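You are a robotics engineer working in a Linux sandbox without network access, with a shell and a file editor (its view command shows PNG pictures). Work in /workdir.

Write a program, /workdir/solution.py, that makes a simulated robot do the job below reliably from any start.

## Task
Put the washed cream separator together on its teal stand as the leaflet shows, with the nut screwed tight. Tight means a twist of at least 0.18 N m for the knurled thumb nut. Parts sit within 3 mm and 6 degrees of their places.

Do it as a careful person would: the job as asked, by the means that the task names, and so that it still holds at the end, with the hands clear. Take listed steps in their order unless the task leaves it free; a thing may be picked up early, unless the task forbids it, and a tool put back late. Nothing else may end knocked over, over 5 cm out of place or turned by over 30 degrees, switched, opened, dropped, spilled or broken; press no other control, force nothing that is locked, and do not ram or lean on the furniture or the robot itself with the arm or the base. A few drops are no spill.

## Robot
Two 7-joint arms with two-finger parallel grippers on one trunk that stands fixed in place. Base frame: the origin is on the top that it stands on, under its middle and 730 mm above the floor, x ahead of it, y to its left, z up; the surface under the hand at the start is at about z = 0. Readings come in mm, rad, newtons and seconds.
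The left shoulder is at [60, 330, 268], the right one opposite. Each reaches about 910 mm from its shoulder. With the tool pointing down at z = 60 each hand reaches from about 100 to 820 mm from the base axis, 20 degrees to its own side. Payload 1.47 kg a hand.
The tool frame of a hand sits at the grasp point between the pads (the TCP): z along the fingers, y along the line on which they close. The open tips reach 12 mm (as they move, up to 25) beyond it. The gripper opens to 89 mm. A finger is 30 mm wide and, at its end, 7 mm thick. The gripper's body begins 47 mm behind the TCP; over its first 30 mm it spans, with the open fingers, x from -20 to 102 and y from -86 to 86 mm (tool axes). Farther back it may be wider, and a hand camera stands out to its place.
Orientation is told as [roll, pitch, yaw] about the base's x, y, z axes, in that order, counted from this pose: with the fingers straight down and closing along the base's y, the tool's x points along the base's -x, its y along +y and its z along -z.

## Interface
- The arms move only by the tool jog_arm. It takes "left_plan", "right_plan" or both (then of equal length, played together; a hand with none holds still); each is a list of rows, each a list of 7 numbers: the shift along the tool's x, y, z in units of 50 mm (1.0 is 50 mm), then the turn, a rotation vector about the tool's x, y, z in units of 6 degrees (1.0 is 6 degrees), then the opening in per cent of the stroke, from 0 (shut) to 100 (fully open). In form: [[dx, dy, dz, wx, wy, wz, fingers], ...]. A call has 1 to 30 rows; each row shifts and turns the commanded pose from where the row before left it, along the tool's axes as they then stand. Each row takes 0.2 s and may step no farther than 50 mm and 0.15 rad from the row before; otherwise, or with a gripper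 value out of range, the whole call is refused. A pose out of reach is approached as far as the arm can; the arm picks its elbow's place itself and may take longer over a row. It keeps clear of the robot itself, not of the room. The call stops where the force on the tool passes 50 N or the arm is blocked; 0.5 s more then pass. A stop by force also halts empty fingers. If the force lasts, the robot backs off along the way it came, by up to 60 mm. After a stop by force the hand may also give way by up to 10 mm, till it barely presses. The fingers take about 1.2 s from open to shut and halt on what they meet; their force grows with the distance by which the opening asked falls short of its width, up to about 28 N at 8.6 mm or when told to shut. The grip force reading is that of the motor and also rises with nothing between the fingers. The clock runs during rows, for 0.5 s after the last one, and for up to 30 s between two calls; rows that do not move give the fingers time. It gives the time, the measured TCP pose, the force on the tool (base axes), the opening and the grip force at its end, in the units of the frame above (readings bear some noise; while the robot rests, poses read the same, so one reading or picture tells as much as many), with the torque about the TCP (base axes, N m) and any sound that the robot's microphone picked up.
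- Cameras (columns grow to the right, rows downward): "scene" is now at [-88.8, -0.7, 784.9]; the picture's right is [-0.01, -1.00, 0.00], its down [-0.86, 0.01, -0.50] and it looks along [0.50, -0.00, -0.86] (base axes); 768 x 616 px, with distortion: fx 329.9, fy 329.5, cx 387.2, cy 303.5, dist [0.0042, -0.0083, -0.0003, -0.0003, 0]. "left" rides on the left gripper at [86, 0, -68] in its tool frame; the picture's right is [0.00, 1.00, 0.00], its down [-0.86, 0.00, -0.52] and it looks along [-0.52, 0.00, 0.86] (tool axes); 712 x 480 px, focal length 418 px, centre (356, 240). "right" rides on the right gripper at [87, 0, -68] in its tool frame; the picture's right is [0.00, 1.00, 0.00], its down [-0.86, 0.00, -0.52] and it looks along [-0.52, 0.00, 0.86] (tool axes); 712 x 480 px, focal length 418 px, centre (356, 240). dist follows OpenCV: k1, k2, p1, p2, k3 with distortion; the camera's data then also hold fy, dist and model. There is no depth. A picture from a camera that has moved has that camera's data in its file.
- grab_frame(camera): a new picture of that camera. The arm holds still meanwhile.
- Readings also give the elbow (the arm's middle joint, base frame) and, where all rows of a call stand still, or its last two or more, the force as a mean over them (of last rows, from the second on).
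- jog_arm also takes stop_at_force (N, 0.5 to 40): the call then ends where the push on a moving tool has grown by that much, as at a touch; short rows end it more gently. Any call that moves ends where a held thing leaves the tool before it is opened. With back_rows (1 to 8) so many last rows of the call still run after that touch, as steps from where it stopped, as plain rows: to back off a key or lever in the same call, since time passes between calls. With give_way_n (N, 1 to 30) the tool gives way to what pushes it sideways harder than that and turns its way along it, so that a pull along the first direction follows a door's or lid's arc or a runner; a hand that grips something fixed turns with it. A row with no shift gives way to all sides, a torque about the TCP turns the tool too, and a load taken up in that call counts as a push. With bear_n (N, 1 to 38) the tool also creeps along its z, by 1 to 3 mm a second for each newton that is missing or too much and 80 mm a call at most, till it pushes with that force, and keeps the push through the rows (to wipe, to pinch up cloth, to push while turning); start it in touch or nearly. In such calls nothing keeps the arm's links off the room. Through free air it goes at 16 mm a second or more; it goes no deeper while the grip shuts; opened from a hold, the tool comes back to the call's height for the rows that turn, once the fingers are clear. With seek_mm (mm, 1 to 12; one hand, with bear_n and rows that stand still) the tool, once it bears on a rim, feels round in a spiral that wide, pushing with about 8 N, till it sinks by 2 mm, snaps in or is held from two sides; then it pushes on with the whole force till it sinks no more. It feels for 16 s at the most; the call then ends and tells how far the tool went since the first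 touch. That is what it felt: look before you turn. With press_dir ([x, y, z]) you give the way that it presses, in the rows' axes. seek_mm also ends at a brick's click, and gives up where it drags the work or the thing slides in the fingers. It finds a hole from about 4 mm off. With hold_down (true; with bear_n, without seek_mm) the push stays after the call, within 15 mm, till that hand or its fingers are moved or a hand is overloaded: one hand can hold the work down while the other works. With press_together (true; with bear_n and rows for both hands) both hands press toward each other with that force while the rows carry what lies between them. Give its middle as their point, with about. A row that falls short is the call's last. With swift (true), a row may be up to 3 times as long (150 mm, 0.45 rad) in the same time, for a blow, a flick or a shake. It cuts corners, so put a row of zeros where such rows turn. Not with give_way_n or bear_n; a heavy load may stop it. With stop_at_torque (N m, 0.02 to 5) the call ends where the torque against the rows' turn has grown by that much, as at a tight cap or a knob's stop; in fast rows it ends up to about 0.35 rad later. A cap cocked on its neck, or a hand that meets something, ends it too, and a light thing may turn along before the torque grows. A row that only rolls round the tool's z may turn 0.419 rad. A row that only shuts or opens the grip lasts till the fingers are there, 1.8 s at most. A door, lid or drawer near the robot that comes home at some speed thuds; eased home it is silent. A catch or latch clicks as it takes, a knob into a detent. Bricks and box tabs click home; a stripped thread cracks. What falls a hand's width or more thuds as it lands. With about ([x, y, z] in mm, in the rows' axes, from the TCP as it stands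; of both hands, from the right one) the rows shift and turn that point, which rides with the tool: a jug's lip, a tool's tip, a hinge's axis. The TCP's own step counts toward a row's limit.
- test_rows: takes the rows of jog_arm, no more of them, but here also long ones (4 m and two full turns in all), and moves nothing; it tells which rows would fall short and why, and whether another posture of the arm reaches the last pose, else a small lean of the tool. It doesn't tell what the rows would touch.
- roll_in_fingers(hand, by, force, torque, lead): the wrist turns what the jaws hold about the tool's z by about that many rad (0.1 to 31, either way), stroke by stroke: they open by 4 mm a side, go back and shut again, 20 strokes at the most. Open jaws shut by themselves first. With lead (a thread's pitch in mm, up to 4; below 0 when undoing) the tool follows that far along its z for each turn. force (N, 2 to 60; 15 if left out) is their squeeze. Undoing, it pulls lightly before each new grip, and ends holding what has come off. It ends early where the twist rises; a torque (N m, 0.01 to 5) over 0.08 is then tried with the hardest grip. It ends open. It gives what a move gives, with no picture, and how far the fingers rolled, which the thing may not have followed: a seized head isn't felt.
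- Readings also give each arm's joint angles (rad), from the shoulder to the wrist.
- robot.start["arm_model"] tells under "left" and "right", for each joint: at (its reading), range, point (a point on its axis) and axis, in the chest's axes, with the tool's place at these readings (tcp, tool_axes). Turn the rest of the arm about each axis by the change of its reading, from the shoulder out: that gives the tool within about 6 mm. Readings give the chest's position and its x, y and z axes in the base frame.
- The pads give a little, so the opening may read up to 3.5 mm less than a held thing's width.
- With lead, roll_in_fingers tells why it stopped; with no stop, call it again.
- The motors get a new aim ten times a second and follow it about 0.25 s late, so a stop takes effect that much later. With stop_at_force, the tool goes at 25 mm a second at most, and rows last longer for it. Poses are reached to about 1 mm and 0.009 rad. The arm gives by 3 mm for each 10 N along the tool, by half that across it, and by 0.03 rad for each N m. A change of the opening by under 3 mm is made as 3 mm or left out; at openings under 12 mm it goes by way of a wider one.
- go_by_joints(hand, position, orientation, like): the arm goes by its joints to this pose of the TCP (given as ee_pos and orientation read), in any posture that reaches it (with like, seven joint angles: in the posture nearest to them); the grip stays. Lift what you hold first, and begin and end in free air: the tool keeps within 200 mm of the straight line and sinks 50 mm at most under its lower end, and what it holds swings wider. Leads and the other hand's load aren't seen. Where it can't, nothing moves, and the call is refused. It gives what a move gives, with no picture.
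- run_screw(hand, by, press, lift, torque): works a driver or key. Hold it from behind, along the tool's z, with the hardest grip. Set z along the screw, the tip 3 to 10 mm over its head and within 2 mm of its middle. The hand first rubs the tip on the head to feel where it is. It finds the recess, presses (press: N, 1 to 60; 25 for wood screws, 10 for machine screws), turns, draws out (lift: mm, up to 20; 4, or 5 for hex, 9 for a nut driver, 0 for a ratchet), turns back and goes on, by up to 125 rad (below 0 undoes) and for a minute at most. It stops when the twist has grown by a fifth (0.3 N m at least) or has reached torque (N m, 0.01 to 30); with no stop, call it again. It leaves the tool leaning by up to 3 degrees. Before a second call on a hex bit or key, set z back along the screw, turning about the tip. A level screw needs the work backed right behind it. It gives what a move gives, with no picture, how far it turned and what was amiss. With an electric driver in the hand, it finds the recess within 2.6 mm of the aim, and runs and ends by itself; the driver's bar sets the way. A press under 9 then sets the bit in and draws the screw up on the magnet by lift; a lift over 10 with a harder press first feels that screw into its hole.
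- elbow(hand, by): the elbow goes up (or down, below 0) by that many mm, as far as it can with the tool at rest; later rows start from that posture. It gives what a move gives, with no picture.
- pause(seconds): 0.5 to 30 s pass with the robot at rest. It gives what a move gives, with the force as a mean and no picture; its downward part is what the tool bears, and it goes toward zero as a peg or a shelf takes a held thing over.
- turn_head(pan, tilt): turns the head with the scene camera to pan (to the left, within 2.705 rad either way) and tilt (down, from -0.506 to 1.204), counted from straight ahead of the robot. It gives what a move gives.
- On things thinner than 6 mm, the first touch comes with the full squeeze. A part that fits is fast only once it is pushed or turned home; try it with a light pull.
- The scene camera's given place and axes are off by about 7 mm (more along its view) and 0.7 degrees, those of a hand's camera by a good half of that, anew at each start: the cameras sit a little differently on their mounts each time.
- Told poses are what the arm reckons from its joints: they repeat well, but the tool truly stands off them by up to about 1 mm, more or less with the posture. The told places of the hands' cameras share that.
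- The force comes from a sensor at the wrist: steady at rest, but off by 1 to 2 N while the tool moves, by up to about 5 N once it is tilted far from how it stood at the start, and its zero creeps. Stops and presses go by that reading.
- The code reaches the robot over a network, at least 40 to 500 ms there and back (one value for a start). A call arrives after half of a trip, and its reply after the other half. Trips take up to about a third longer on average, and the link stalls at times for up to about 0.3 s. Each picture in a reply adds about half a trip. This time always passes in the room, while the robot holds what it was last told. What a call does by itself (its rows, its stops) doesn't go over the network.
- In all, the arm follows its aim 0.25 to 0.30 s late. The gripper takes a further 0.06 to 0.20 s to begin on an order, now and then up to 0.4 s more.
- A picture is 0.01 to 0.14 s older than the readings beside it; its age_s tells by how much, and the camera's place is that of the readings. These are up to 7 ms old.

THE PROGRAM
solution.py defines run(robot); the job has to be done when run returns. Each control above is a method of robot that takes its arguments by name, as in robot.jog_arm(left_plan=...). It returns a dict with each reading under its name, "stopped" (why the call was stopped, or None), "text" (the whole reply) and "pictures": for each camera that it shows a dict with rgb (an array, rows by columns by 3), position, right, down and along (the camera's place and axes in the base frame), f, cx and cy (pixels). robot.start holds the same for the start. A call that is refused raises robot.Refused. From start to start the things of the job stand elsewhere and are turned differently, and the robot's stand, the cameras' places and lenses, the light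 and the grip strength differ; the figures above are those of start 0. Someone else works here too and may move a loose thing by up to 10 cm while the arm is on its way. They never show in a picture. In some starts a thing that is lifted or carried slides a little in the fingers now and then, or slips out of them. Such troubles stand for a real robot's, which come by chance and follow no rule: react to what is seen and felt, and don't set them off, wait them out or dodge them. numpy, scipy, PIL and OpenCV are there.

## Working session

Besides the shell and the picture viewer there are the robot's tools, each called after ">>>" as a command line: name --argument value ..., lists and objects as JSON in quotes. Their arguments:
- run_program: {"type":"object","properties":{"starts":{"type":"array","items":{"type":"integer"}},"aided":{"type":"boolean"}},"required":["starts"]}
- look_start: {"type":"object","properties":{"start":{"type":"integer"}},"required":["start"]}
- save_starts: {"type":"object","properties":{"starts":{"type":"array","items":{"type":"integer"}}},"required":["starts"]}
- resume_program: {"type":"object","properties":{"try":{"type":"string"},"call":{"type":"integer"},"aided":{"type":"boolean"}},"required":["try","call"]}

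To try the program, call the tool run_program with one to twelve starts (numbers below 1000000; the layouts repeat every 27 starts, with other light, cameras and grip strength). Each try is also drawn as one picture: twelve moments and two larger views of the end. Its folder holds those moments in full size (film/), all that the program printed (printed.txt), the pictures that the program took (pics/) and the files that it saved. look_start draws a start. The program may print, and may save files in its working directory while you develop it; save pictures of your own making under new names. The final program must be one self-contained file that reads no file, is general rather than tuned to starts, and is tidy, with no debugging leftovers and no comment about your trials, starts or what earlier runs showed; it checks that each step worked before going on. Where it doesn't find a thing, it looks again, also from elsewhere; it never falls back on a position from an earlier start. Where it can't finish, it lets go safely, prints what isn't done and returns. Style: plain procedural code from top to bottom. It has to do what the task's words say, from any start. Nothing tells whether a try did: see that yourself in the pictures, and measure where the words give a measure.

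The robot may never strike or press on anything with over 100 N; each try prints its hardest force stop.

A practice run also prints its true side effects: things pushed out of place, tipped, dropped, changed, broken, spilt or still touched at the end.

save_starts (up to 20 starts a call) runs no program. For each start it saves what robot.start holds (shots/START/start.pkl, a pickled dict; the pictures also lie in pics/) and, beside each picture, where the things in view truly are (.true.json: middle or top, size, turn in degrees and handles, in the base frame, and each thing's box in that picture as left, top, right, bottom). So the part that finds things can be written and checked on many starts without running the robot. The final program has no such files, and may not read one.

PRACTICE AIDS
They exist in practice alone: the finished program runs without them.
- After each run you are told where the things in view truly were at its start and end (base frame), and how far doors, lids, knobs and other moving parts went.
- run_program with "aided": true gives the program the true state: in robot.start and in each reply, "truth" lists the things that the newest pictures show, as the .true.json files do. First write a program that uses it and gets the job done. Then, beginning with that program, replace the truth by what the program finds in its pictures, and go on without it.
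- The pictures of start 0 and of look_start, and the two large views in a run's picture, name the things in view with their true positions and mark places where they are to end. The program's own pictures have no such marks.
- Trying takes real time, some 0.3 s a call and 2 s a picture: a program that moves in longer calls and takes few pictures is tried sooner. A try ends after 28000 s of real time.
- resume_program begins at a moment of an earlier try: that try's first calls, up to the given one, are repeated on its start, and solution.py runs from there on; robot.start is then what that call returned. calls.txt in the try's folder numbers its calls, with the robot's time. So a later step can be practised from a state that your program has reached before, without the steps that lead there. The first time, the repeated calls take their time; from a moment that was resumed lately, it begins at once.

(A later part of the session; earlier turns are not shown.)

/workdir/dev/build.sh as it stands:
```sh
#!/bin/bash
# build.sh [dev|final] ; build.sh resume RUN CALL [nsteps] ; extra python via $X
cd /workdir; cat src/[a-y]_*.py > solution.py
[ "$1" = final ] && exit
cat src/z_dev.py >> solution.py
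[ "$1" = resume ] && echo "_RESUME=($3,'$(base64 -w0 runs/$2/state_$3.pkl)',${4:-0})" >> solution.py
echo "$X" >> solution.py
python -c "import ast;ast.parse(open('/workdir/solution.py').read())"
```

```bash
cd /workdir && cat src/e_find.py
```

```text
# ---------------------------------------------------------------- the stand

def stack_top(*added):
    return BOARD + walls_of([*state["stack"], *added])[:, 1::2].max()


def over_stand(hand, rise, yaw=None):
    """A tool pose so far over the top of what is on the stand."""
    spot = at_height(state["stand"][0], stack_top() + rise)
    return spot, pointing_down(easy_yaw(hand, spot) if yaw is None else yaw)


def spot_stand():
    """Finds the stand roughly with the scene camera, turning the head if need be."""
    for pan in (0.0, 0.4, -0.4):
        command("turn_head", pan=pan, tilt=1.0)
        found = sightings([look("scene")], state["stack"], BOARD, (450, 0), 480, step=4)
        if found and found[0][0] > 0.3:
            state["stand"] = found[0][1]
            return
    raise LookupError("the stand was not found")


def calibrate(hand):
    """Looks at the stand from all round, to learn where it is and how the camera sits on the hand."""
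    views, places = [], []
    for twist, rise in ((0, 150), (-135, 60), (-45, 90), (45, 60), (135, 90), (90, 170), (-90, 170)):
        yaw = easy_yaw(hand, state["stand"][0]) + twist
        travel(hand, over_stand(hand, rise, yaw), stack_top() + 55)
        view = watch_stand(hand)
        if places and apart(state["stand"][0], places[-1]) > 25:
            return calibrate(hand)
        views.append(view)
        places.append(state["stand"][0])
    rows, sides = [], []
    for view, place in zip(views, places):
        eye, axes = camera_pose(view)
        ray = unit(place + 90 * UP - eye)
        across = np.eye(3) - np.outer(ray, ray)
        rows.append(np.c_[across[:, :2], -across @ axes[:, :2]])
        sides.append(across[:, :2] @ place[:2])
    solved = np.linalg.lstsq(np.vstack(rows), np.concatenate(sides), rcond=None)[0]
    state["mount"][hand][:2] += solved[2:]
    state["stand"] = refined(views, state["stack"], (at_height(solved, BOARD), state["stand"][1]),
                             (3, 3, 0, 0, 0, 0), (3, 3, 3, 0.4, 0.4, 0.4), widths=(8, 6, 4, 3, 2, 2))


def update_stand(view, reach, slack, among=()):
    """Tells whether a view shows the stand within reach of its known place, and notes a change beyond the slack."""
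    shifts = grid(1 if reach < 20 else 2, reach, reach, 0)
    score, pose = best_match([view], state["stack"], [state["stand"]], shifts, among)
    pose = refined([view], state["stack"], pose, LEVEL, among=among)
    seen = max(score, likeness(view, state["stack"], pose, among=among)[0]) > 0.3
    if seen and apart(pose[0], state["stand"][0]) > slack:
        state["stand"] = pose
    return seen


def watch_stand(hand, slack=0):
    """Takes a picture that shows the stand, looking for it anew if it is no longer there."""
    for _ in range(3):
        view = look(hand)
        if update_stand(view, 44, slack):
            return view
        park(hand)
        spot_stand()
        travel(hand, over_stand(hand, 130), stack_top() + 130)
    raise LookupError("the stand was lost from sight")


def read_switch(hand):
    """Learns how the stand is turned, from its switch."""
    poses = [(state["stand"][0], turn(angle * UP)) for angle in range(0, 360, 2)]
    for twist in (90, 0, 160, -90, -160):
        spot, axes = over_stand(hand, 60, easy_yaw(hand, state["stand"][0]) + twist)
        travel(hand, (spot + 90 * axes[:, 0], axes), stack_top() + 55)
        view = look(hand)
        facing = [pose for pose in poses if placed(inverse(pose), camera_pose(view)[0])[1] < -110]
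        score, pose = best_match([view], SWITCH, facing)
        if score > 0.3:
            state["stand"] = refined([view], SWITCH, pose, (0, 0, 0, 0, 0, 3))
            return
    raise LookupError("the stand's switch was not found")


# ---------------------------------------------------------------- finding parts

def model_of(name):
    return [(name, 0)] + ([(POINTERS[name][0], 0)] if name in POINTERS else [])


def waiting_model(name):
    return model_of(name) + [("holder", 0)] * (name == "tap")


def with_bearing(view, name, pose):
    """The pose of a part, turned about its axis till its spout or handle is where the view shows it."""
    if name in POINTERS:
        body, pointer = model_of(name)
        for angles in (np.arange(-180, 180, 3), np.arange(-6, 6.1, 0.5)):
            poses = [(pose[0], pose[1] @ turn(angle * UP)) for angle in angles]
            score, turned = best_match([view], [pointer], poses, among=[body])
            pose = turned if score > 0.15 else pose
    return pose


def fitted(view, name, pose):
    """The likeness and the pose of a waiting part near a sighting."""
    model = waiting_model(name)
    if name == "tap":
        leanings = [(pose[0], turn(angle * UP) @ turn((0, 3.5, 0))) for angle in range(0, 360, 8)]
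        pose = best_match([view], model, leanings, grid(1.3, 4, 4, 0))[1]
        pose = refined([view], model[:2], pose, (1, 1, 0, 0.5, 0.5, 4), among=model[2:])
    else:
        pose = with_bearing(view, name, refined([view], model[:1], pose, LEVEL, widths=(3, 2, 2)))
    return likeness(view, model, pose)[0], pose


def identify(views, middle, reach, step):
    """The parts that wait around a middle, as (name, pose). Where several would fit, the most alike is taken."""
    waiting, found, parts = [name for name, _ in state["steps"]], [], []
    for name in set(waiting):
        body = [piece for piece in waiting_model(name) if piece[0] in PROFILES]
        for rest in {PARTS[name]["rest"], BOARD, TABLE}:
            places = sightings(views, body, [(rest * UP, np.eye(3))], middle, reach, step)
            for _, pose in places[:waiting.count(name) + 3]:
                fits = sorted((fitted(view, name, pose) for view in showing(views, body, pose)), key=by_score)
                if fits and fits[0][0] > 0.47 and apart(pose[0], state["stand"][0]) > 60 + radius_of(body):
                    score = np.mean([score for score, _ in fits[:2]]) - 0.07 * (rest == TABLE)
                    found.append((score, name, fits[0][1]))
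    for score, name, pose in sorted(found, key=by_score):
        alone = all(apart(pose[0], place[0]) > radius_of(model_of(name)) + radius_of(model_of(other)) - 8
                    for other, place in parts)
        if score > 0.33 and alone and name in waiting:
            waiting.remove(name)
            parts.append((name, pose))
    return parts


def lookout(hand, direction):
    """Takes a picture straight down on the board beside the stand."""
    target = state["stand"][0] + 290 * toward(direction)
    outward = bearing(target - shoulder(hand))
    spot = shoulder(hand) + np.clip(apart(target, shoulder(hand)), 280, 660) * toward(outward)
    travel(hand, (at_height(spot, 340), leaning(outward, -24) @ pointing_down(outward + 180)), stack_top() + 55)
    set_fingers(hand, 89)
    return look(hand)


def close_look(hand, name, guess):
    """Measures a part from just over it. Gives None if it is not there."""
    spot, axes = backed(choose_grip(hand, name, guess), 75)
    if hand == "left":
        spot = at_height(guess[0], spot[2] + 25) + 35 * axes[:, 0]
    travel(hand, (spot, axes), stack_top() + 45)
    set_fingers(hand, 89)
    return dict(identify([look(hand)], guess[0], 0, 1.2)).get(name)


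def tipped_stances(body, tilts):
    """The poses in which a body touches the board at the origin, tipped by these angles toward all sides."""
    stances = []
    for tilt in tilts:
        for way in np.linspace(0, 360, int(1.3 * radius_of(body) * np.sin(np.radians(tilt))), endpoint=False):
            points = rims(body) @ leaning(way, tilt).T
            stances.append((BOARD * UP - at_height(points.mean(0), points[:, 2].min()), leaning(way, tilt)))
    return stances


def fitted_freely(views, body, pose):
    """The likeness and the pose of a tipped body near a sighting. It takes two views to tell."""
    views = showing(views, body, pose)
    if len(views) < 2:
        return 0, pose
    middle = placed(pose, rims(body).mean(0)), pose[1]
    poses = [nudged(pose, (0, 0, 0, *angles), middle) for angles in grid(4, 8, 8, 0)]
    pose = refined(views, body, best_match(views, body, poses, grid(1.5, 4.5, 4.5, 3))[1], (2, 2, 2, 4, 4, 0))
    return np.mean([likeness(view, body, pose) for view in views]), pose


def find_fallen(hand, name, views):
    """Searches the views for a part that stands askew or lies on its side, and measures it from close by."""
    body = [(name, 0)]
    stances = tipped_stances(body, [8, 17, 27, *LYING.get(name, {}).get("tilts", [])])
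    fits = [fitted_freely(views, body, pose) for view in views
            for _, pose in sightings([view], body, stances, state["stand"][0], 525, 3.5)[:6]]
    score, pose = min([(0, None), *fits], key=by_score)
    if score < 0.3:
        return None
    middle, close = placed(pose, rims(body).mean(0)), []
    for twist in (-70, 70, 0):
        axes = stretched(hand, middle, pointing_down(easy_yaw(hand, middle) + twist))
        travel(hand, backed((middle + 25 * axes[:, 0], axes), 125), stack_top() + 45)
        close.append(look(hand))
    score, pose = fitted_freely(close, body, pose)
    return with_bearing(close[-1], name, pose) if score > 0.35 else None


def locate(hand, name):
    """The pose of the next such part, with the hand over it. Gives None if it is nowhere to be seen."""
    views = []
    for directions in ((), *LOOKOUTS[hand]):
        if directions:
            views += [lookout(hand, way) for way in directions]
            state["seen"] = identify(views[-len(directions):], state["stand"][0], 600, 2.5)
        while name in (names := [other for other, _ in state["seen"]]):
            pose = close_look(hand, name, state["seen"].pop(names.index(name))[1])
            if pose:
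                return pose
    return None if name in ("seal", "disc", "tap") else find_fallen(hand, name, views[-8:])


# ---------------------------------------------------------------- choosing a grip

def posts(model, pose):
    """Upright cylinders that enclose a model, each as the middle of its top and its radius."""
    found = []
    for shape, foot in model:
        if shape in PROFILES:
            radius, height = np.max(PROFILES[shape], 0)
            found.append((placed(pose, (foot + height) * UP), radius))
        for middle, halves, _ in BOXES.get(shape, []):
            found += [(placed(pose, middle + np.array([share * halves[0], 0, foot + halves[2] + 3])), halves[1] + 4)
                      for share in (-0.8, 0, 0.8)]
    return found


def clearance(points, pegs=()):
    """The least gap between these points and the stand, the waiting parts or the pegs."""
    around = posts(state["stack"], state["stand"])
    around += [post for name, pose in [*state["seen"], *pegs] for post in posts(model_of(name), pose)]
    return min(np.maximum(apart(points.T, top) - radius, points[:, 2] - top[2]).min() for top, radius in around)


def hand_points(width):
    """Points on the underside of the hand, in the tool's frame."""
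    tip, pad = finger_reach(width), width / 2
    return np.array([*product((-15, 0, 15), (-pad - 12, -pad, pad, pad + 12), (tip, tip - 20)),
                     *product((-15, 15), (-pad - 36, pad + 36), (tip - 40,)),
                     *product(np.linspace(-20, 102, 9), np.linspace(-86, 86, 12), (-47,))])


def grip_pose(hand, name, pose, side, flipped):
    """The tool pose that grips a part with the fingers closing along a bearing, in the part's own axes."""
    part = PARTS[name]
    contact = placed(pose, part["out"] * toward(0 if name == "tap" else side) + part["high"] * UP)
    axes = pose[1] @ leaning(side, 3 * (name == "tank")) @ pointing_down(side + (-90 if flipped else 90))
    if not part["out"]:
        axes = axes @ turn((0, stretch(hand, contact), 0))
    return backed((contact, axes), finger_reach(part["width"]) - 7)


def seat_pose(name, height):
    stand = state["stand"]
    return stand[0] + height * UP, stand[1] @ turn(POINTERS[name][1] * UP) if name in POINTERS else np.eye(3)


def choose_grip(hand, name, pose):
    """The grip that is clear of the neighbours and easy for the arm, both here and on the stand."""
    def merit(tool):
        on_stand = chained(seat_pose(name, 0), chained(inverse(pose), tool))
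        twist, later = abs(wrist_twist(hand, tool)), abs(wrist_twist(hand, on_stand))
        reach = apart(tool[0], shoulder(hand))
        room = min(clearance(placed(tool, hand_points(PARTS[name]["wide"]))), 12)
        strain = max(twist, later, 155) - 155 + max(225 - reach, 0) + twist * (0.3 if reach > 680 else 0.01)
        return room - strain - 0.005 * later

    sides = (90,) if name == "tap" else range(90, 271, 15) if name in POINTERS else range(0, 360, 10)
    flips = (False,) if name == "seal" or not PARTS[name]["out"] else (False, True)
    return max((grip_pose(hand, name, pose, side, flipped) for side in sides for flipped in flips), key=merit)


def choose_side_grip(hand, name, pose):
    """The grip across a lying part, and its width: clear of the pegs, and leaning toward the part's top."""
    axis, grips = pose[1][:, 2], []
    for (rank, (high, width)), lean, roll, deep in product(enumerate(LYING[name]["grips"]), (30, 20, 10),
                                                           (0, -15, 15), (7, 3, 0)):
        contact = placed(pose, high * UP)
        along = turn(roll * axis) @ leaning(bearing(axis), lean) @ -UP
        along = stretched(hand, contact - 250 * along, along)
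        across = unit(np.cross(along, axis))
        tool = backed((contact, np.c_[np.cross(across, along), across, along]), finger_reach(width) - deep)
        if abs(wrist_twist(hand, tool)) > 160:
            tool = nudged(tool, (0, 0, 0, 0, 0, 180))
        points = placed(tool, hand_points(width + 8))
        room = min(clearance(points, state["pegs"]), points[:, 2].min() - BOARD, 2)
        grips.append((room + 0.3 * deep + 0.06 * lean - 0.05 * abs(roll) - 0.5 * rank, tool, width))
    return min(grips, key=by_score)[1:]


def choose_landing(hand, name, hold):
    """The tool pose that sets a part, held from the side, on a free spot of the board, tipped to settle on its foot."""
    body, axis, landings = placed(hold, rims([(name, 0)])), hold[1][:, 2], []
    lean = np.clip(np.degrees(np.arctan2(axis[0], -axis[2])) - LYING[name]["settles"], 20, 57)
    bulk = np.vstack([body, hand_points(opening(hand) + 14)])
    places = [pose[0] for _, pose in state["seen"] + state["pegs"]]
    for spot in [(first + second) / 2 for first, second in combinations(places, 2)]:
        way = bearing(spot - state["stand"][0])
        axes = leaning(way, -lean) @ pointing_down(way + 180)
        lowest = min(body @ axes.T, key=lambda point: point[2])
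        tool = at_height(spot, BOARD) + radius_of([(name, 0)]) * toward(way) - lowest, axes
        foot = at_height(spot, BOARD) + 40 * toward(np.arange(0, 360, 20))
        room = min(clearance(np.vstack([placed(tool, bulk), foot]), state["pegs"]), 10)
        strain = max(apart(spot, shoulder(hand)) - 770, 0) + max(370 - apart(spot, state["stand"][0]), 0)
        landings.append((room - 0.5 * strain, tool, at_height(spot, BOARD)))
    return min(landings, key=by_score)[1:]
```

```bash
cd /workdir && cat src/c_vision.py; ls runs | tail -30; ls runs/049_start90 | head -40
```

```text
# ---------------------------------------------------------------- pictures

def make_view(camera, picture):
    """Prepares a picture: its smoothed colours, their hues and the directions of its edges."""
    rgb = cv2.GaussianBlur(np.asarray(picture["rgb"], np.float32), (0, 0), 0.8)
    shade = np.log(rgb + 25)
    slope = (cv2.Sobel(shade, -1, 1, 0) + 1j * cv2.Sobel(shade, -1, 0, 1)) / 8
    axes = Rotation.from_matrix([picture["right"], picture["down"], picture["along"]]).as_matrix().T
    return {"camera": camera, "pose": (np.array(picture["position"], float), axes), "rgb": rgb,
            "focal": picture["f"], "centre": picture["cx"] - 0.5 + 1j * (picture["cy"] - 0.5),
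            "edges": (slope ** 2).sum(2) / ((abs(slope) ** 2).sum(2) + 0.0012),
            "hues": (rgb + 2) / (rgb + 2).sum(2, keepdims=True), "glare": rgb.max(2) > 245,
            "free": np.pad(np.full(np.subtract(rgb.shape[:2], 6), 2000, np.float32), 3)}


def camera_pose(view, change=0.0):
    return nudged(view["pose"], state["mount"][view["camera"]] + change)


def project(view, points, change=0.0):
    """The pixels of points, as complex numbers: column + i row."""
    eye, axes = camera_pose(view, change)
    local = (points - eye) @ axes
    return (local[..., 0] + 1j * local[..., 1]) / np.maximum(local[..., 2], 1) * view["focal"] + view["centre"]


def depth(view, points):
    eye, axes = camera_pose(view)
    return points @ axes[:, 2] - eye @ axes[:, 2]


def covered(view, corners):
    """The view without all that lies behind the body with these corners."""
    pixels = project(view, corners)
    hull = cv2.convexHull(np.int32(np.c_[pixels.real, pixels.imag]))
    body = cv2.fillConvexPoly(np.full_like(view["free"], 2000), hull, float(depth(view, corners).mean()))
    return {**view, "free": np.minimum(view["free"], body)}


def without_fingers(view, tool, width):
    tip, pad = finger_reach(width), width / 2
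    for side in (-1, 1):
        for inner, outer, front, back in ((-1, 14, 1, -38), (-6, 38, -36, -65)):
            corners = product((-16, 16), (side * (pad + inner), side * (pad + outer)), (tip + front, tip + back))
            view = covered(view, placed(tool, np.array(list(corners))))
    return view


def look(camera):
    view = make_view(camera, command("grab_frame", camera=camera)["pictures"][camera])
    return view if camera == "scene" else without_fingers(view, tool_pose(camera), opening(camera))


def pixels_of(view, points):
    """The rows and columns of points, and which of them are in the picture and not covered."""
    pixels, (rows, columns) = project(view, points) + 0.5 + 0.5j, view["free"].shape
    index = np.clip(pixels.imag, 0, rows - 1).astype(int), np.clip(pixels.real, 0, columns - 1).astype(int)
    return index, abs(depth(view, points)) < view["free"][index]


# ---------------------------------------------------------------- what a model looks like

def walls_of(model):
    """The straight pieces of the cross-sections, each as two radii and heights."""
    walls = [(r0, h0 + foot, r1, h1 + foot) for shape, foot in model if shape in PROFILES
             for (r0, h0), (r1, h1) in zip(PROFILES[shape], PROFILES[shape][1:])]
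    return np.array(walls, float).reshape(-1, 4)


def corners_of(walls):
    """The ends of walls, but for those where one runs smoothly into the next."""
    slopes = unit(walls[:, 2:] - walls[:, :2])
    smooth = (walls[1:, :2] == walls[:-1, 2:]).all(1) & ((slopes[1:] * slopes[:-1]).sum(1) > 0.99)
    return sorted(set(map(tuple, walls.reshape(-1, 2))) - set(map(tuple, walls[1:][smooth, :2])))


def radius_of(model):
    return walls_of(model)[:, ::2].max()


def rims(model):
    """Points on all circles of a model."""
    return np.vstack([radius * toward(np.arange(0, 360, 15)) + height * UP
                      for radius, height in walls_of(model).reshape(-1, 2)])


def boxes_of(model):
    """The boxes of a model, each as its middle and its three half sides."""
    return [(middle + foot * UP, (turn((0, pitch, 0)) * halves).T)
            for shape, foot in model for middle, halves, pitch in BOXES.get(shape, [])]


def faces_of(model, eye):
    """The faces of the boxes that are turned to the eye, each as its middle and two half sides."""
    return [(middle + side * out, first, second) for middle, sides in boxes_of(model)
            for (out, first, second), side in product(permutations(sides), (-1, 1))
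            if side * out @ (eye - middle - side * out) > 0]


def unhidden(model, points, eye):
    """Tells which points a model leaves in view of the eye."""
    r0, h0, r1, h1 = walls_of(model).T[..., None]
    h1 = h1 + 0.01 * (h1 == h0)
    flare = (r1 - r0) / (h1 - h0)
    (x, y, z), (dx, dy, dz) = points.T, unit(eye - points).T
    radius = r0 + flare * (z - h0)
    a = dx ** 2 + dy ** 2 - (flare * dz) ** 2 + 1e-12
    b = x * dx + y * dy - radius * flare * dz
    square = b ** 2 - a * (x ** 2 + y ** 2 - radius ** 2)
    seen = np.ones(len(points), bool)
    for sign in (-1, 1):
        way = (sign * np.sqrt(abs(square)) - b) / a
        height = z + way * dz
        seen &= ~((square > 0) & (way > 0.8) & ((height - h0) * (height - h1) <= 0)).any(0)
    for middle, sides in boxes_of(model):
        start, ray = np.array([points - middle, unit(eye - points)]) @ np.linalg.inv(sides)
        enters, leaves = np.sort([(side - start) / (ray + 1e-12) for side in (-1, 1)], axis=0)
        seen &= leaves.min(1) < np.maximum(enters.max(1), 0.8)
    return seen


def outline(model, eye, spacing, among):
    """Points on the edges that a model shows to the eye, and the directions of the edges there."""
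    walls, points, tangents = walls_of(model), [], []
    for radius, height in corners_of(walls):
        angles = np.linspace(0, 360, int(30 * radius ** 0.5 / spacing), endpoint=False)
        points.append(radius * toward(angles) + height * UP)
        tangents.append(toward(angles + 90))
    lines = [(centre + side * first - second, centre + side * first + second)
             for centre, first, second in faces_of(model, eye) for side in (-1, 1)]
    for r0, h0, r1, h1 in walls[walls[:, 1] != walls[:, 3]]:
        cosine = (r0 + (r1 - r0) * (eye[2] - h0) / (h1 - h0)) / (np.hypot(*eye[:2]) + 1e-6)
        for side in (-1, 1) if abs(cosine) < 1 else ():
            flank = toward(bearing(eye) + side * np.degrees(np.arccos(cosine)))
            lines.append((r0 * flank + h0 * UP, r1 * flank + h1 * UP))
    for first, last in lines:
        count = int(np.linalg.norm(last - first) / spacing)
        points.append(np.linspace(first, last, count + 2)[1:-1])
        tangents.append(np.tile(unit(last - first), (count, 1)))
    points, tangents = np.vstack(points), np.vstack(tangents)
    seen = unhidden([*model, *among], points, eye)
    return points[seen], tangents[seen]


def skin(model, eye, among):
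    """Points on the faces that a model shows to the eye, and their hues."""
    points, hues = [], []
    for piece in model:
        for r0, h0, r1, h1 in walls_of([piece]):
            count = int(np.sqrt(np.hypot(r1 - r0, h1 - h0) * (r0 + r1)) / 2) + 3
            points += list((r0 + r1) / 2 * toward(np.arange(count) * 360 / count) + (h0 + h1) / 2 * UP)
        points += [centre + share * first for centre, first, _ in faces_of([piece], eye) for share in (-0.6, 0.6)]
        hues += [HUES[piece[0]]] * (len(points) - len(hues))
    seen = unhidden([*model, *among], np.array(points), eye)
    return np.array(points)[seen], np.array(hues)[seen]


# ---------------------------------------------------------------- matching models to pictures

def likeness(view, model, pose, shifts=np.zeros((1, 3)), among=()):
    """How well hues and edges agree with the model, from 0 to 1, for each shift of its pose."""
    eye = placed(inverse(pose), camera_pose(view)[0])
    points, hues = skin(model, eye, among)
    index, seen = pixels_of(view, placed(pose, points) + shifts[:, None])
    seen &= ~view["glare"][index]
    miss = np.linalg.norm(view["hues"][index] - hues, axis=2) / (0.07 + 0.2 * np.linalg.norm(hues - 1 / 3, axis=1))
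    scores = (seen / (1 + miss ** 4)).sum(1) / np.maximum(seen.sum(1), 1)
    scores[scores < 0.25] = 0
    if scores.any():
        points, tangents = outline(model, eye, 4, among)
        index, seen = pixels_of(view, placed(pose, points) + shifts[scores > 0, None])
        agreement = (view["edges"][index] * edge_normals(view, pose, points, tangents).conj() ** 2).real
        scores[scores > 0] *= (agreement * seen).sum(1) / np.maximum(seen.sum(1), 0.6 * len(points) + 1)
    return scores


def edge_normals(view, pose, points, tangents):
    along = project(view, placed(pose, points + 0.1 * tangents)) - project(view, placed(pose, points))
    return 1j * along / (abs(along) + 1e-9)


def grid(step, *reaches):
    """Shifts in steps, up to so far either way along x, y and z."""
    return np.array(list(product(*[np.arange(-reach, reach + step / 2, step) for reach in reaches])), float)


def best_match(views, model, poses, shifts=np.zeros((1, 3)), among=()):
    """The likeness and the pose of the best among all shifts of these poses."""
    scores = np.mean([[likeness(view, model, pose, shifts, among) for pose in poses] for view in views], 0)
    which, shift = np.unravel_index(scores.argmax(), scores.shape)
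    return scores.max(), (poses[which][0] + shifts[shift], poses[which][1])


def paired_edges(view, model, pose, width, change, among):
    """Pairs points of the outline with edges of the picture within so many pixels."""
    points, tangents = outline(model, placed(inverse(pose), camera_pose(view, change)[0]), 2, among)
    normals = edge_normals(view, pose, points, tangents)
    offsets = np.arange(-width, width + 0.1, 0.2)
    across = project(view, placed(pose, points), change)[:, None] + normals[:, None] * offsets
    before, after = [cv2.remap(view["rgb"], np.float32(side.real), np.float32(side.imag), cv2.INTER_CUBIC)
                     for side in (across - 0.6 * normals[:, None], across + 0.6 * normals[:, None])]
    contrast = np.linalg.norm(after - before, axis=2)
    peaks = contrast[:, 1:-1] * (contrast[:, 1:-1] >= np.maximum(contrast[:, :-2], contrast[:, 2:]))
    best, each = (np.sqrt(peaks) * np.exp(-(offsets[1:-1] / width) ** 2)).argmax(1), np.arange(len(points))
    good = pixels_of(view, placed(pose, points))[1] & (peaks[each, best] > 5)
    return points[good], normals[good], across[each, best + 1][good]


def refined(views, model, pose, spread, mount_spread=(0,) * 6, widths=(5, 3, 2, 2), among=(), pivot=None):
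    """Fits a model to the edges in the views.

    The spreads tell how far its pose and the camera's mount may be off, along and about their axes.
    """
    spreads, values = np.array([*spread, *mount_spread], float), np.zeros(12)
    free = np.flatnonzero(spreads)

    def misses(trial, pairs):
        return np.concatenate([
            ((project(view, placed(nudged(pose, trial[:6], pivot), points), trial[6:]) - pixels) * normals.conj()).real
            for view, (points, normals, pixels) in zip(views, pairs)])

    for width in widths:
        pairs = [paired_edges(view, model, nudged(pose, values[:6], pivot), width, values[6:], among)
                 for view in views]
        miss, prior, step = misses(values, pairs), 2 / spreads[free] ** 2, np.zeros(len(free))
        slopes = np.array([misses(trial, pairs) - miss for trial in values + 0.01 * np.eye(12)[free]]) / 0.01
        for _ in range(15):
            weighted = slopes / (1 + ((miss + step @ slopes) * 5 / width) ** 2)
            step = -np.linalg.solve(weighted @ slopes.T + np.diag(prior), weighted @ miss + prior * values[free])
        values[free] += step
    state["mount"][views[0]["camera"]] += values[6:]
    return nudged(pose, values[:6], pivot)


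def plainest(view, model, poses, margin, among=()):
    """The likeness and the pose of the first of these poses, unless a later one is more alike by the margin."""
    scores = np.array([likeness(view, model, pose, among=among)[0] for pose in poses])
    best = np.argmax(scores - margin * np.arange(len(poses)))
    return scores[best], poses[best]


def by_score(entry):
    return -entry[0]


def showing(views, model, pose):
    return [view for view in views if pixels_of(view, placed(pose, rims(model)))[1].mean() > 0.6]


def sightings(views, model, stances, middle, reach, step):
    """Where, around a middle, a model seems to be in one of these stances, as (likeness, pose), the best first."""
    found, shifts = [], grid(step, 15 * step, 15 * step, 0)
    tiles = at_height(middle, 0) + grid(30 * step, reach, reach, 0)
    for view in views:
        near = pixels_of(view, stances[0][0] + tiles[:, None] + shifts[::30])[1].any(1)
        found += [best_match([view], model, [(tile + spot, axes) for spot, axes in stances], shifts)
                  for tile in tiles[near] if apart(tile, middle) <= reach]
    found.sort(key=by_score)
    found, size = [entry for entry in found if entry[0] > 0.2], radius_of(model)
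    return [(score, pose) for rank, (score, pose) in enumerate(found)
            if all(apart(pose[0], other[0]) > 1.5 * size for _, other in found[:rank])]
045_start1017
045_start2003
045_start3008
045_start4010
046_start2003
046_start72
046_start81
046_start82
046_start83
046_start84
046_start85
046_start87
046_start88
046_start89
047_start82
047_start83
047_start84
048_start82
049_start100
049_start101
049_start107
049_start90
049_start91
049_start92
049_start93
049_start94
049_start95
049_start96
049_start97
049_start98
calls.txt
film
film.png
log.txt
pics
pics.pkl
printed.txt
solution.py
state_103.pkl
state_123.pkl
state_143.pkl
state_163.pkl
state_183.pkl
state_19.pkl
state_203.pkl
state_223.pkl
state_243.pkl
state_264.pkl
state_60.pkl
state_83.pkl
```

```bash
cd /workdir && cp runs/049_start90/state_264.pkl runs/049_start90/state_277.pkl; cp runs/046_start85/state_264.pkl runs/046_start85/state_277.pkl; cp runs/049_start97/state_244.pkl runs/049_start97/state_257.pkl; sed -n 268,282p runs/049_start90/calls.txt | cut -c1-150; awk '$2>=264 && $2<=280' runs/049_start90/log.txt | cut -c1-200; X='_YAW=135.9' dev/build.sh resume 049_start90 277 2
```

```text
268 485.8 s jog_arm
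269 486.7 s jog_arm
270 490.5 s jog_arm
271 492.0 s jog_arm
272 493.9 s jog_arm
273 495.6 s jog_arm
274 498.2 s go_by_joints
275 499.3 s jog_arm
276 501.0 s jog_arm
277 502.5 s jog_arm
278 505.0 s go_by_joints
279 507.5 s jog_arm
280 507.7 s grab_frame
281 510.1 s go_by_joints
282 510.3 s grab_frame
= 264 disc [443, -74, 146] z[131, 161] t1 y136 stand [444, -75, 96] z[12, 179] t0 y136
s 264 update_stand True <442.9 -74.3 12.0 t0.0 y0.0> 0.40
* 264 inspect <-0.5 0.4 0.0 t0.0 y0.0> 0.73
x 264 sits_right True
d 264 fit_part
# 264 hood 91 clock 480.00 wall 752 cpu 56
m 265 go_b <753.4 -330.5 224.2 t11.6 y179.9> w 88.50 0.10 F [-0.5, 0.3, -0.1]
m 266 jog_ <752.7 -329.6 162.0 t11.6 y-180.0> w 88.50 0.00 F [-0.6, 1.0, -1.0]
= 267 hood [772, -331, 45] z[12, 77] t0 y136 stand [444, -75, 96] z[12, 179] t0 y136
v 267 identify hood:0.72@772,-330,12
* 267 close_look <772.0 -329.9 12.0 t0.0 y0.0>
m 268 jog_ <752.6 -329.6 161.8 t11.6 y-180.0> w 51.70 0.10 F [-1.0, 0.8, -0.7]
m 269 jog_ <756.4 -329.6 146.6 t11.7 y-180.0> w 51.70 0.00 F [-0.9, 0.8, -0.6]
m 270 jog_ <768.8 -329.4 88.2 t11.6 y-180.0> w 51.70 0.10 F [-0.6, 0.6, -0.2]
m 271 jog_ <768.7 -329.5 88.2 t11.6 y-180.0> w 33.40 27.90 F [-0.8, 0.6, -0.2]
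* 271 take_hold <-12.0 0.0 75.3 t11.6 y-180.0>
m 272 jog_ <768.3 -330.2 120.4 t11.6 y-180.0> w 33.40 28.10 F [-0.7, 0.5, -0.9]
! 273 jog_ <768.7 -329.7 280.4 t11.7 y180.0> w 0.00 17.20 F [-0.4, 0.6, -0.3] heard: thud stopped in row 4 (right hand): the held thing left the tool
m 274 go_b <439.3 -74.2 280.0 t11.8 y179.8> w 0.00 22.60 F [-0.5, 0.4, -0.2]
m 275 jog_ <439.6 -74.3 267.2 t11.7 y179.8> w 0.00 23.10 F [-0.4, 0.6, -0.3]
m 276 jog_ <439.6 -74.4 267.3 t11.7 y179.8> w 43.30 0.10 F [-0.5, 0.5, -0.1]
m 277 jog_ <439.2 -74.8 292.6 t11.8 y179.8> w 43.30 0.00 F [-0.5, 0.7, -0.6]
! 277 put_back
m 278 go_b <609.1 -310.7 339.8 t24.2 y-178.0> w 43.30 0.00 F [-0.3, 0.7, -0.5]
m 279 jog_ <609.2 -311.7 339.8 t24.2 y-178.1> w 88.90 0.00 F [-0.5, 0.5, 0.0]
= 280 hood [763, -256, 41] z[-11, 93] t115 y-146 stand [444, -75, 96] z[12, 179] t0 y136
```

>>> resume_program --try "049_start90" --call 277 --aided true

```text
start 90: the program ran to its end; ended at 1235 s after 313 calls; force stops 0; side effects: none; picture: runs/050_start90/film.png
truly, at the start (base frame, mm): separator stand middle [444.0, -75.0, 96.0], turned 136.0 degrees; rubber bowl seal middle [656.0, -72.0, 28.0], turned 136.0 degrees; milk distributor middle [719.0, -133.0, 35.0], turned 136.0 degrees; cone disc middle [782.0, -194.0, 36.0], turned 136.0 degrees; cone disc middle [846.0, -256.0, 36.0], turned 136.0 degrees; cone disc middle [583.0, -147.0, 36.0], turned 136.0 degrees; cone disc middle [646.0, -208.0, 36.0], turned 136.0 degrees; cone disc middle [709.0, -270.0, 36.0], turned 136.0 degrees; cone disc middle [510.0, -222.0, 36.0], turned 136.0 degrees; cone disc middle [573.0, -284.0, 36.0], turned 136.0 degrees; cone disc middle [636.0, -345.0, 36.0], turned 136.0 degrees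; brass parting disc middle [699.0, -406.0, 44.0], turned 136.0 degrees; bowl hood middle [772.0, -331.0, 45.0], turned 136.0 degrees; skim milk pan middle [273.0, 14.0, 41.0], turned -44.0 degrees; cream pan middle [387.0, 113.0, 30.0], turned -24.0 degrees; float chamber middle [269.0, 304.0, 32.0], turned 136.0 degrees
truly, at the end (base frame, mm): separator stand middle [444.0, -75.0, 96.0], turned 136.0 degrees; rubber bowl seal middle [444.0, -75.0, 102.0], turned -161.0 degrees; milk distributor middle [444.0, -74.0, 126.0], turned 136.0 degrees; cone disc middle [443.0, -75.0, 115.0], turned 138.0 degrees; cone disc middle [444.0, -75.0, 132.0], turned 137.0 degrees; cone disc middle [444.0, -75.0, 118.0], turned 136.0 degrees; cone disc middle [443.0, -75.0, 126.0], turned 137.0 degrees; cone disc middle [443.0, -75.0, 120.0], turned 135.0 degrees; cone disc middle [444.0, -75.0, 129.0], turned 137.0 degrees; cone disc middle [443.0, -75.0, 123.0], turned 138.0 degrees; cone disc middle [444.0, -74.0, 135.0], turned 138.0 degrees; brass parting disc middle [443.0, -74.0, 146.0], turned 136.0 degrees; bowl hood middle [908.0, -420.0, 29.0], turned -92.0 degrees; skim milk pan middle [273.0, 14.0, 41.0], turned -44.0 degrees; cream pan middle [387.0, 113.0, 30.0], turned -24.0 degrees; float chamber middle [269.0, 304.0, 32.0], turned 136.0 degrees
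Trying again: the fingers met something on the way to the hood.
Trying again: the fingers met something on the way to the hood.
Trying again: the fingers met something on the way to the hood.
Trying again: the fingers met something on the way to the hood.
Trying again: the hood is not in the fingers.
Trying again: the hood is not in the fingers.
the hood was not found
```

```bash
cd /workdir; grep -v '^[fv] ' runs/050_start90/log.txt | grep -v '^m.*w 88' | cut -c1-190 | head -90
```

```text
# 277 hood 91 clock 502.50 wall 701 cpu 1
m 278 go_b <752.3 -328.4 224.4 t11.6 y-180.0> w 43.30 0.00 F [-0.3, 0.3, -0.3]
= 280 hood [763, -256, 41] z[-11, 93] t115 y-146 stand [444, -75, 96] z[12, 179] t0 y136
* 280 close_look None
= 283 hood [763, -256, 41] z[-11, 93] t115 y-146 stand [444, -75, 96] z[12, 179] t0 y136
= 285 hood [763, -256, 41] z[-11, 93] t115 y-146 stand [444, -75, 96] z[12, 179] t0 y136
= 287 hood [763, -256, 41] z[-11, 93] t115 y-146 stand [444, -75, 96] z[12, 179] t0 y136
= 289 hood [763, -256, 41] z[-11, 93] t115 y-146 stand [444, -75, 96] z[12, 179] t0 y136
= 291 hood [763, -256, 41] z[-11, 93] t115 y-146 stand [444, -75, 96] z[12, 179] t0 y136
= 293 hood [763, -256, 41] z[-11, 93] t115 y-146 stand [444, -75, 96] z[12, 179] t0 y136
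= 295 hood [763, -256, 41] z[-11, 93] t115 y-146 stand [444, -75, 96] z[12, 179] t0 y136
= 297 hood [763, -256, 41] z[-11, 93] t115 y-146 stand [444, -75, 96] z[12, 179] t0 y136
= 299 hood [763, -256, 41] z[-11, 93] t115 y-146 stand [444, -75, 96] z[12, 179] t0 y136
= 301 hood [763, -256, 41] z[-11, 93] t115 y-146 stand [444, -75, 96] z[12, 179] t0 y136
= 303 hood [763, -256, 41] z[-11, 93] t115 y-146 stand [444, -75, 96] z[12, 179] t0 y136
= 306 hood [763, -256, 41] z[-11, 93] t115 y-146 stand [444, -75, 96] z[12, 179] t0 y136
= 310 hood [763, -256, 41] z[-11, 93] t115 y-146 stand [444, -75, 96] z[12, 179] t0 y136
= 314 hood [763, -256, 41] z[-11, 93] t115 y-146 stand [444, -75, 96] z[12, 179] t0 y136
x 314 find_fallen <764.8 -284.4 54.3 t65.5 y-176.3>
x 314 choose_side_grip [<759.9 -256.5 56.1 t30.2 y-86.3> 61]
m 315 jog_ <762.8 -239.5 162.0 t10.8 y-172.6> w 68.80 0.10 F [-0.1, 0.9, 0.1]
m 316 jog_ <762.2 -239.1 224.5 t10.8 y-172.6> w 68.80 0.10 F [-0.3, 1.1, 0.1]
m 317 go_b <745.7 -229.3 224.1 t30.0 y-86.1> w 68.80 0.10 F [-0.1, 0.9, -0.1]
m 318 jog_ <746.1 -229.3 110.1 t30.0 y-86.4> w 68.80 0.00 F [-0.4, 0.7, 0.6]
m 319 jog_ <745.2 -229.4 108.1 t30.0 y-86.3> w 68.80 0.00 F [-0.3, 0.8, 0.2]
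t 320 jog_ <758.1 -252.7 65.0 t30.0 y-86.4> w 68.80 0.10 F [0.6, 1.2, 1.0] stopped in row 16 (right hand): TOUCH
m 321 jog_ <756.7 -251.2 65.4 t30.0 y-86.3> w 68.80 0.10 F [-0.6, 1.0, -0.2]
m 322 jog_ <757.1 -251.4 66.2 t30.0 y-86.3> w 77.90 0.10 F [0.3, 1.2, 1.1]
m 323 jog_ <756.6 -251.6 90.6 t29.8 y-86.3> w 77.90 0.00 F [-0.6, 1.0, -0.3]
! 323 put_back
m 324 jog_ <757.1 -252.0 233.3 t30.1 y-86.4> w 77.90 0.10 F [-0.6, 1.0, 0.1]
m 325 go_b <608.9 -311.7 340.0 t24.2 y-178.3> w 77.90 0.10 F [-0.2, 0.6, -0.4]
= 327 hood [763, -256, 41] z[-11, 93] t115 y-147 stand [444, -75, 96] z[12, 179] t0 y136
= 329 hood [763, -256, 41] z[-11, 93] t115 y-147 stand [444, -75, 96] z[12, 179] t0 y136
= 331 hood [763, -256, 41] z[-11, 93] t115 y-147 stand [444, -75, 96] z[12, 179] t0 y136
= 333 hood [763, -256, 41] z[-11, 93] t115 y-147 stand [444, -75, 96] z[12, 179] t0 y136
= 335 hood [763, -256, 41] z[-11, 93] t115 y-147 stand [444, -75, 96] z[12, 179] t0 y136
= 337 hood [763, -256, 41] z[-11, 93] t115 y-147 stand [444, -75, 96] z[12, 179] t0 y136
= 339 hood [763, -256, 41] z[-11, 93] t115 y-147 stand [444, -75, 96] z[12, 179] t0 y136
= 341 hood [763, -256, 41] z[-11, 93] t115 y-147 stand [444, -75, 96] z[12, 179] t0 y136
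= 343 hood [763, -256, 41] z[-11, 93] t115 y-147 stand [444, -75, 96] z[12, 179] t0 y136
= 345 hood [763, -256, 41] z[-11, 93] t115 y-147 stand [444, -75, 96] z[12, 179] t0 y136
= 347 hood [763, -256, 41] z[-11, 93] t115 y-147 stand [444, -75, 96] z[12, 179] t0 y136
= 350 hood [763, -256, 41] z[-11, 93] t115 y-147 stand [444, -75, 96] z[12, 179] t0 y136
= 354 hood [763, -256, 41] z[-11, 93] t115 y-147 stand [444, -75, 96] z[12, 179] t0 y136
= 358 hood [763, -256, 41] z[-11, 93] t115 y-147 stand [444, -75, 96] z[12, 179] t0 y136
x 358 find_fallen <765.1 -284.2 54.2 t65.4 y-170.1>
x 358 choose_side_grip [<760.0 -256.4 56.0 t30.2 y-86.0> 61]
m 359 jog_ <762.9 -239.2 161.9 t10.9 y-172.8> w 68.80 0.10 F [-0.4, 0.5, 0.0]
m 360 jog_ <762.9 -239.4 223.8 t10.8 y-172.8> w 68.80 0.00 F [-0.1, 1.4, -0.3]
m 361 go_b <746.0 -228.9 223.8 t30.0 y-85.7> w 68.80 0.10 F [-0.8, 1.1, -0.2]
m 362 jog_ <746.2 -229.7 107.1 t30.0 y-85.9> w 68.80 0.00 F [-0.7, 1.0, -0.5]
m 363 jog_ <746.5 -229.9 108.0 t30.0 y-86.0> w 68.80 0.10 F [-0.6, 1.1, 0.1]
t 364 jog_ <758.3 -251.9 64.9 t30.0 y-86.0> w 68.80 0.10 F [0.7, 0.8, 0.4] stopped in row 15 (right hand): TOUCH
m 365 jog_ <757.6 -250.6 65.7 t30.0 y-85.9> w 68.80 0.10 F [-0.2, 0.9, -0.3]
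m 366 jog_ <757.5 -250.8 65.9 t30.0 y-86.0> w 77.90 0.00 F [0.1, 0.8, -0.2]
m 367 jog_ <757.7 -251.0 90.9 t30.0 y-85.9> w 77.90 0.00 F [-0.2, 1.3, 0.0]
! 367 put_back
m 368 jog_ <757.2 -250.3 233.1 t29.8 y-85.8> w 77.90 0.00 F [-0.2, 1.3, -0.3]
m 369 go_b <609.3 -311.8 340.7 t24.1 y-178.1> w 77.90 0.10 F [-0.4, 0.6, 0.3]
= 371 hood [763, -256, 41] z[-11, 93] t115 y-147 stand [444, -75, 96] z[12, 179] t0 y136
= 373 hood [763, -256, 41] z[-11, 93] t115 y-147 stand [444, -75, 96] z[12, 179] t0 y136
= 375 hood [763, -256, 41] z[-11, 93] t115 y-147 stand [444, -75, 96] z[12, 179] t0 y136
= 377 hood [763, -256, 41] z[-11, 93] t115 y-147 stand [444, -75, 96] z[12, 179] t0 y136
= 379 hood [763, -256, 41] z[-11, 93] t115 y-147 stand [444, -75, 96] z[12, 179] t0 y136
= 381 hood [763, -256, 41] z[-11, 93] t115 y-147 stand [444, -75, 96] z[12, 179] t0 y136
= 383 hood [763, -256, 41] z[-11, 93] t115 y-147 stand [444, -75, 96] z[12, 179] t0 y136
= 385 hood [763, -256, 41] z[-11, 93] t115 y-147 stand [444, -75, 96] z[12, 179] t0 y136
= 387 hood [763, -256, 41] z[-11, 93] t115 y-147 stand [444, -75, 96] z[12, 179] t0 y136
= 389 hood [763, -256, 41] z[-11, 93] t115 y-147 stand [444, -75, 96] z[12, 179] t0 y136
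= 391 hood [763, -256, 41] z[-11, 93] t115 y-147 stand [444, -75, 96] z[12, 179] t0 y136
= 394 hood [763, -256, 41] z[-11, 93] t115 y-147 stand [444, -75, 96] z[12, 179] t0 y136
= 398 hood [763, -256, 41] z[-11, 93] t115 y-147 stand [444, -75, 96] z[12, 179] t0 y136
= 402 hood [763, -256, 41] z[-11, 93] t115 y-147 stand [444, -75, 96] z[12, 179] t0 y136
x 402 find_fallen <765.2 -284.1 54.4 t65.5 y-176.0>
x 402 choose_side_grip [<760.1 -256.3 56.2 t30.2 y-86.0> 61]
m 403 jog_ <762.7 -239.2 162.5 t10.9 y-172.6> w 68.80 0.10 F [-0.3, 1.4, -0.3]
m 404 jog_ <762.6 -239.5 224.0 t10.8 y-172.6> w 68.80 0.10 F [-0.6, 1.0, -0.5]
m 405 go_b <745.9 -228.9 224.4 t30.2 y-85.7> w 68.80 0.00 F [-0.3, 0.7, -0.2]
m 406 jog_ <747.1 -229.3 110.6 t30.2 y-86.1> w 68.80 0.10 F [-0.4, 1.0, 0.8]
m 407 jog_ <745.6 -229.4 108.5 t30.2 y-85.9> w 68.80 0.00 F [0.0, 1.1, -0.3]
t 408 jog_ <758.3 -252.5 64.7 t30.2 y-86.0> w 68.80 0.00 F [1.3, 1.5, 0.5] stopped in row 15 (right hand): TOUCH
m 409 jog_ <756.9 -251.3 65.3 t30.2 y-85.9> w 68.80 0.10 F [-0.3, 0.8, 0.0]
m 410 jog_ <757.5 -251.1 65.9 t30.2 y-85.9> w 77.50 0.00 F [0.8, 1.4, 0.5]
m 411 jog_ <757.3 -251.1 90.4 t30.1 y-85.9> w 77.90 0.10 F [-0.2, 0.6, -0.7]
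! 411 put_back
m 412 jog_ <757.3 -250.5 234.4 t30.1 y-85.8> w 77.90 0.00 F [-0.1, 0.4, 0.7]
m 413 go_b <609.0 -312.4 339.6 t24.1 y-178.0> w 77.90 0.10 F [-0.5, 1.0, -0.2]
= 415 hood [764, -256, 41] z[-11, 93] t115 y-147 stand [444, -75, 96] z[12, 179] t0 y136
= 417 hood [764, -256, 41] z[-11, 93] t115 y-147 stand [444, -75, 96] z[12, 179] t0 y136
```

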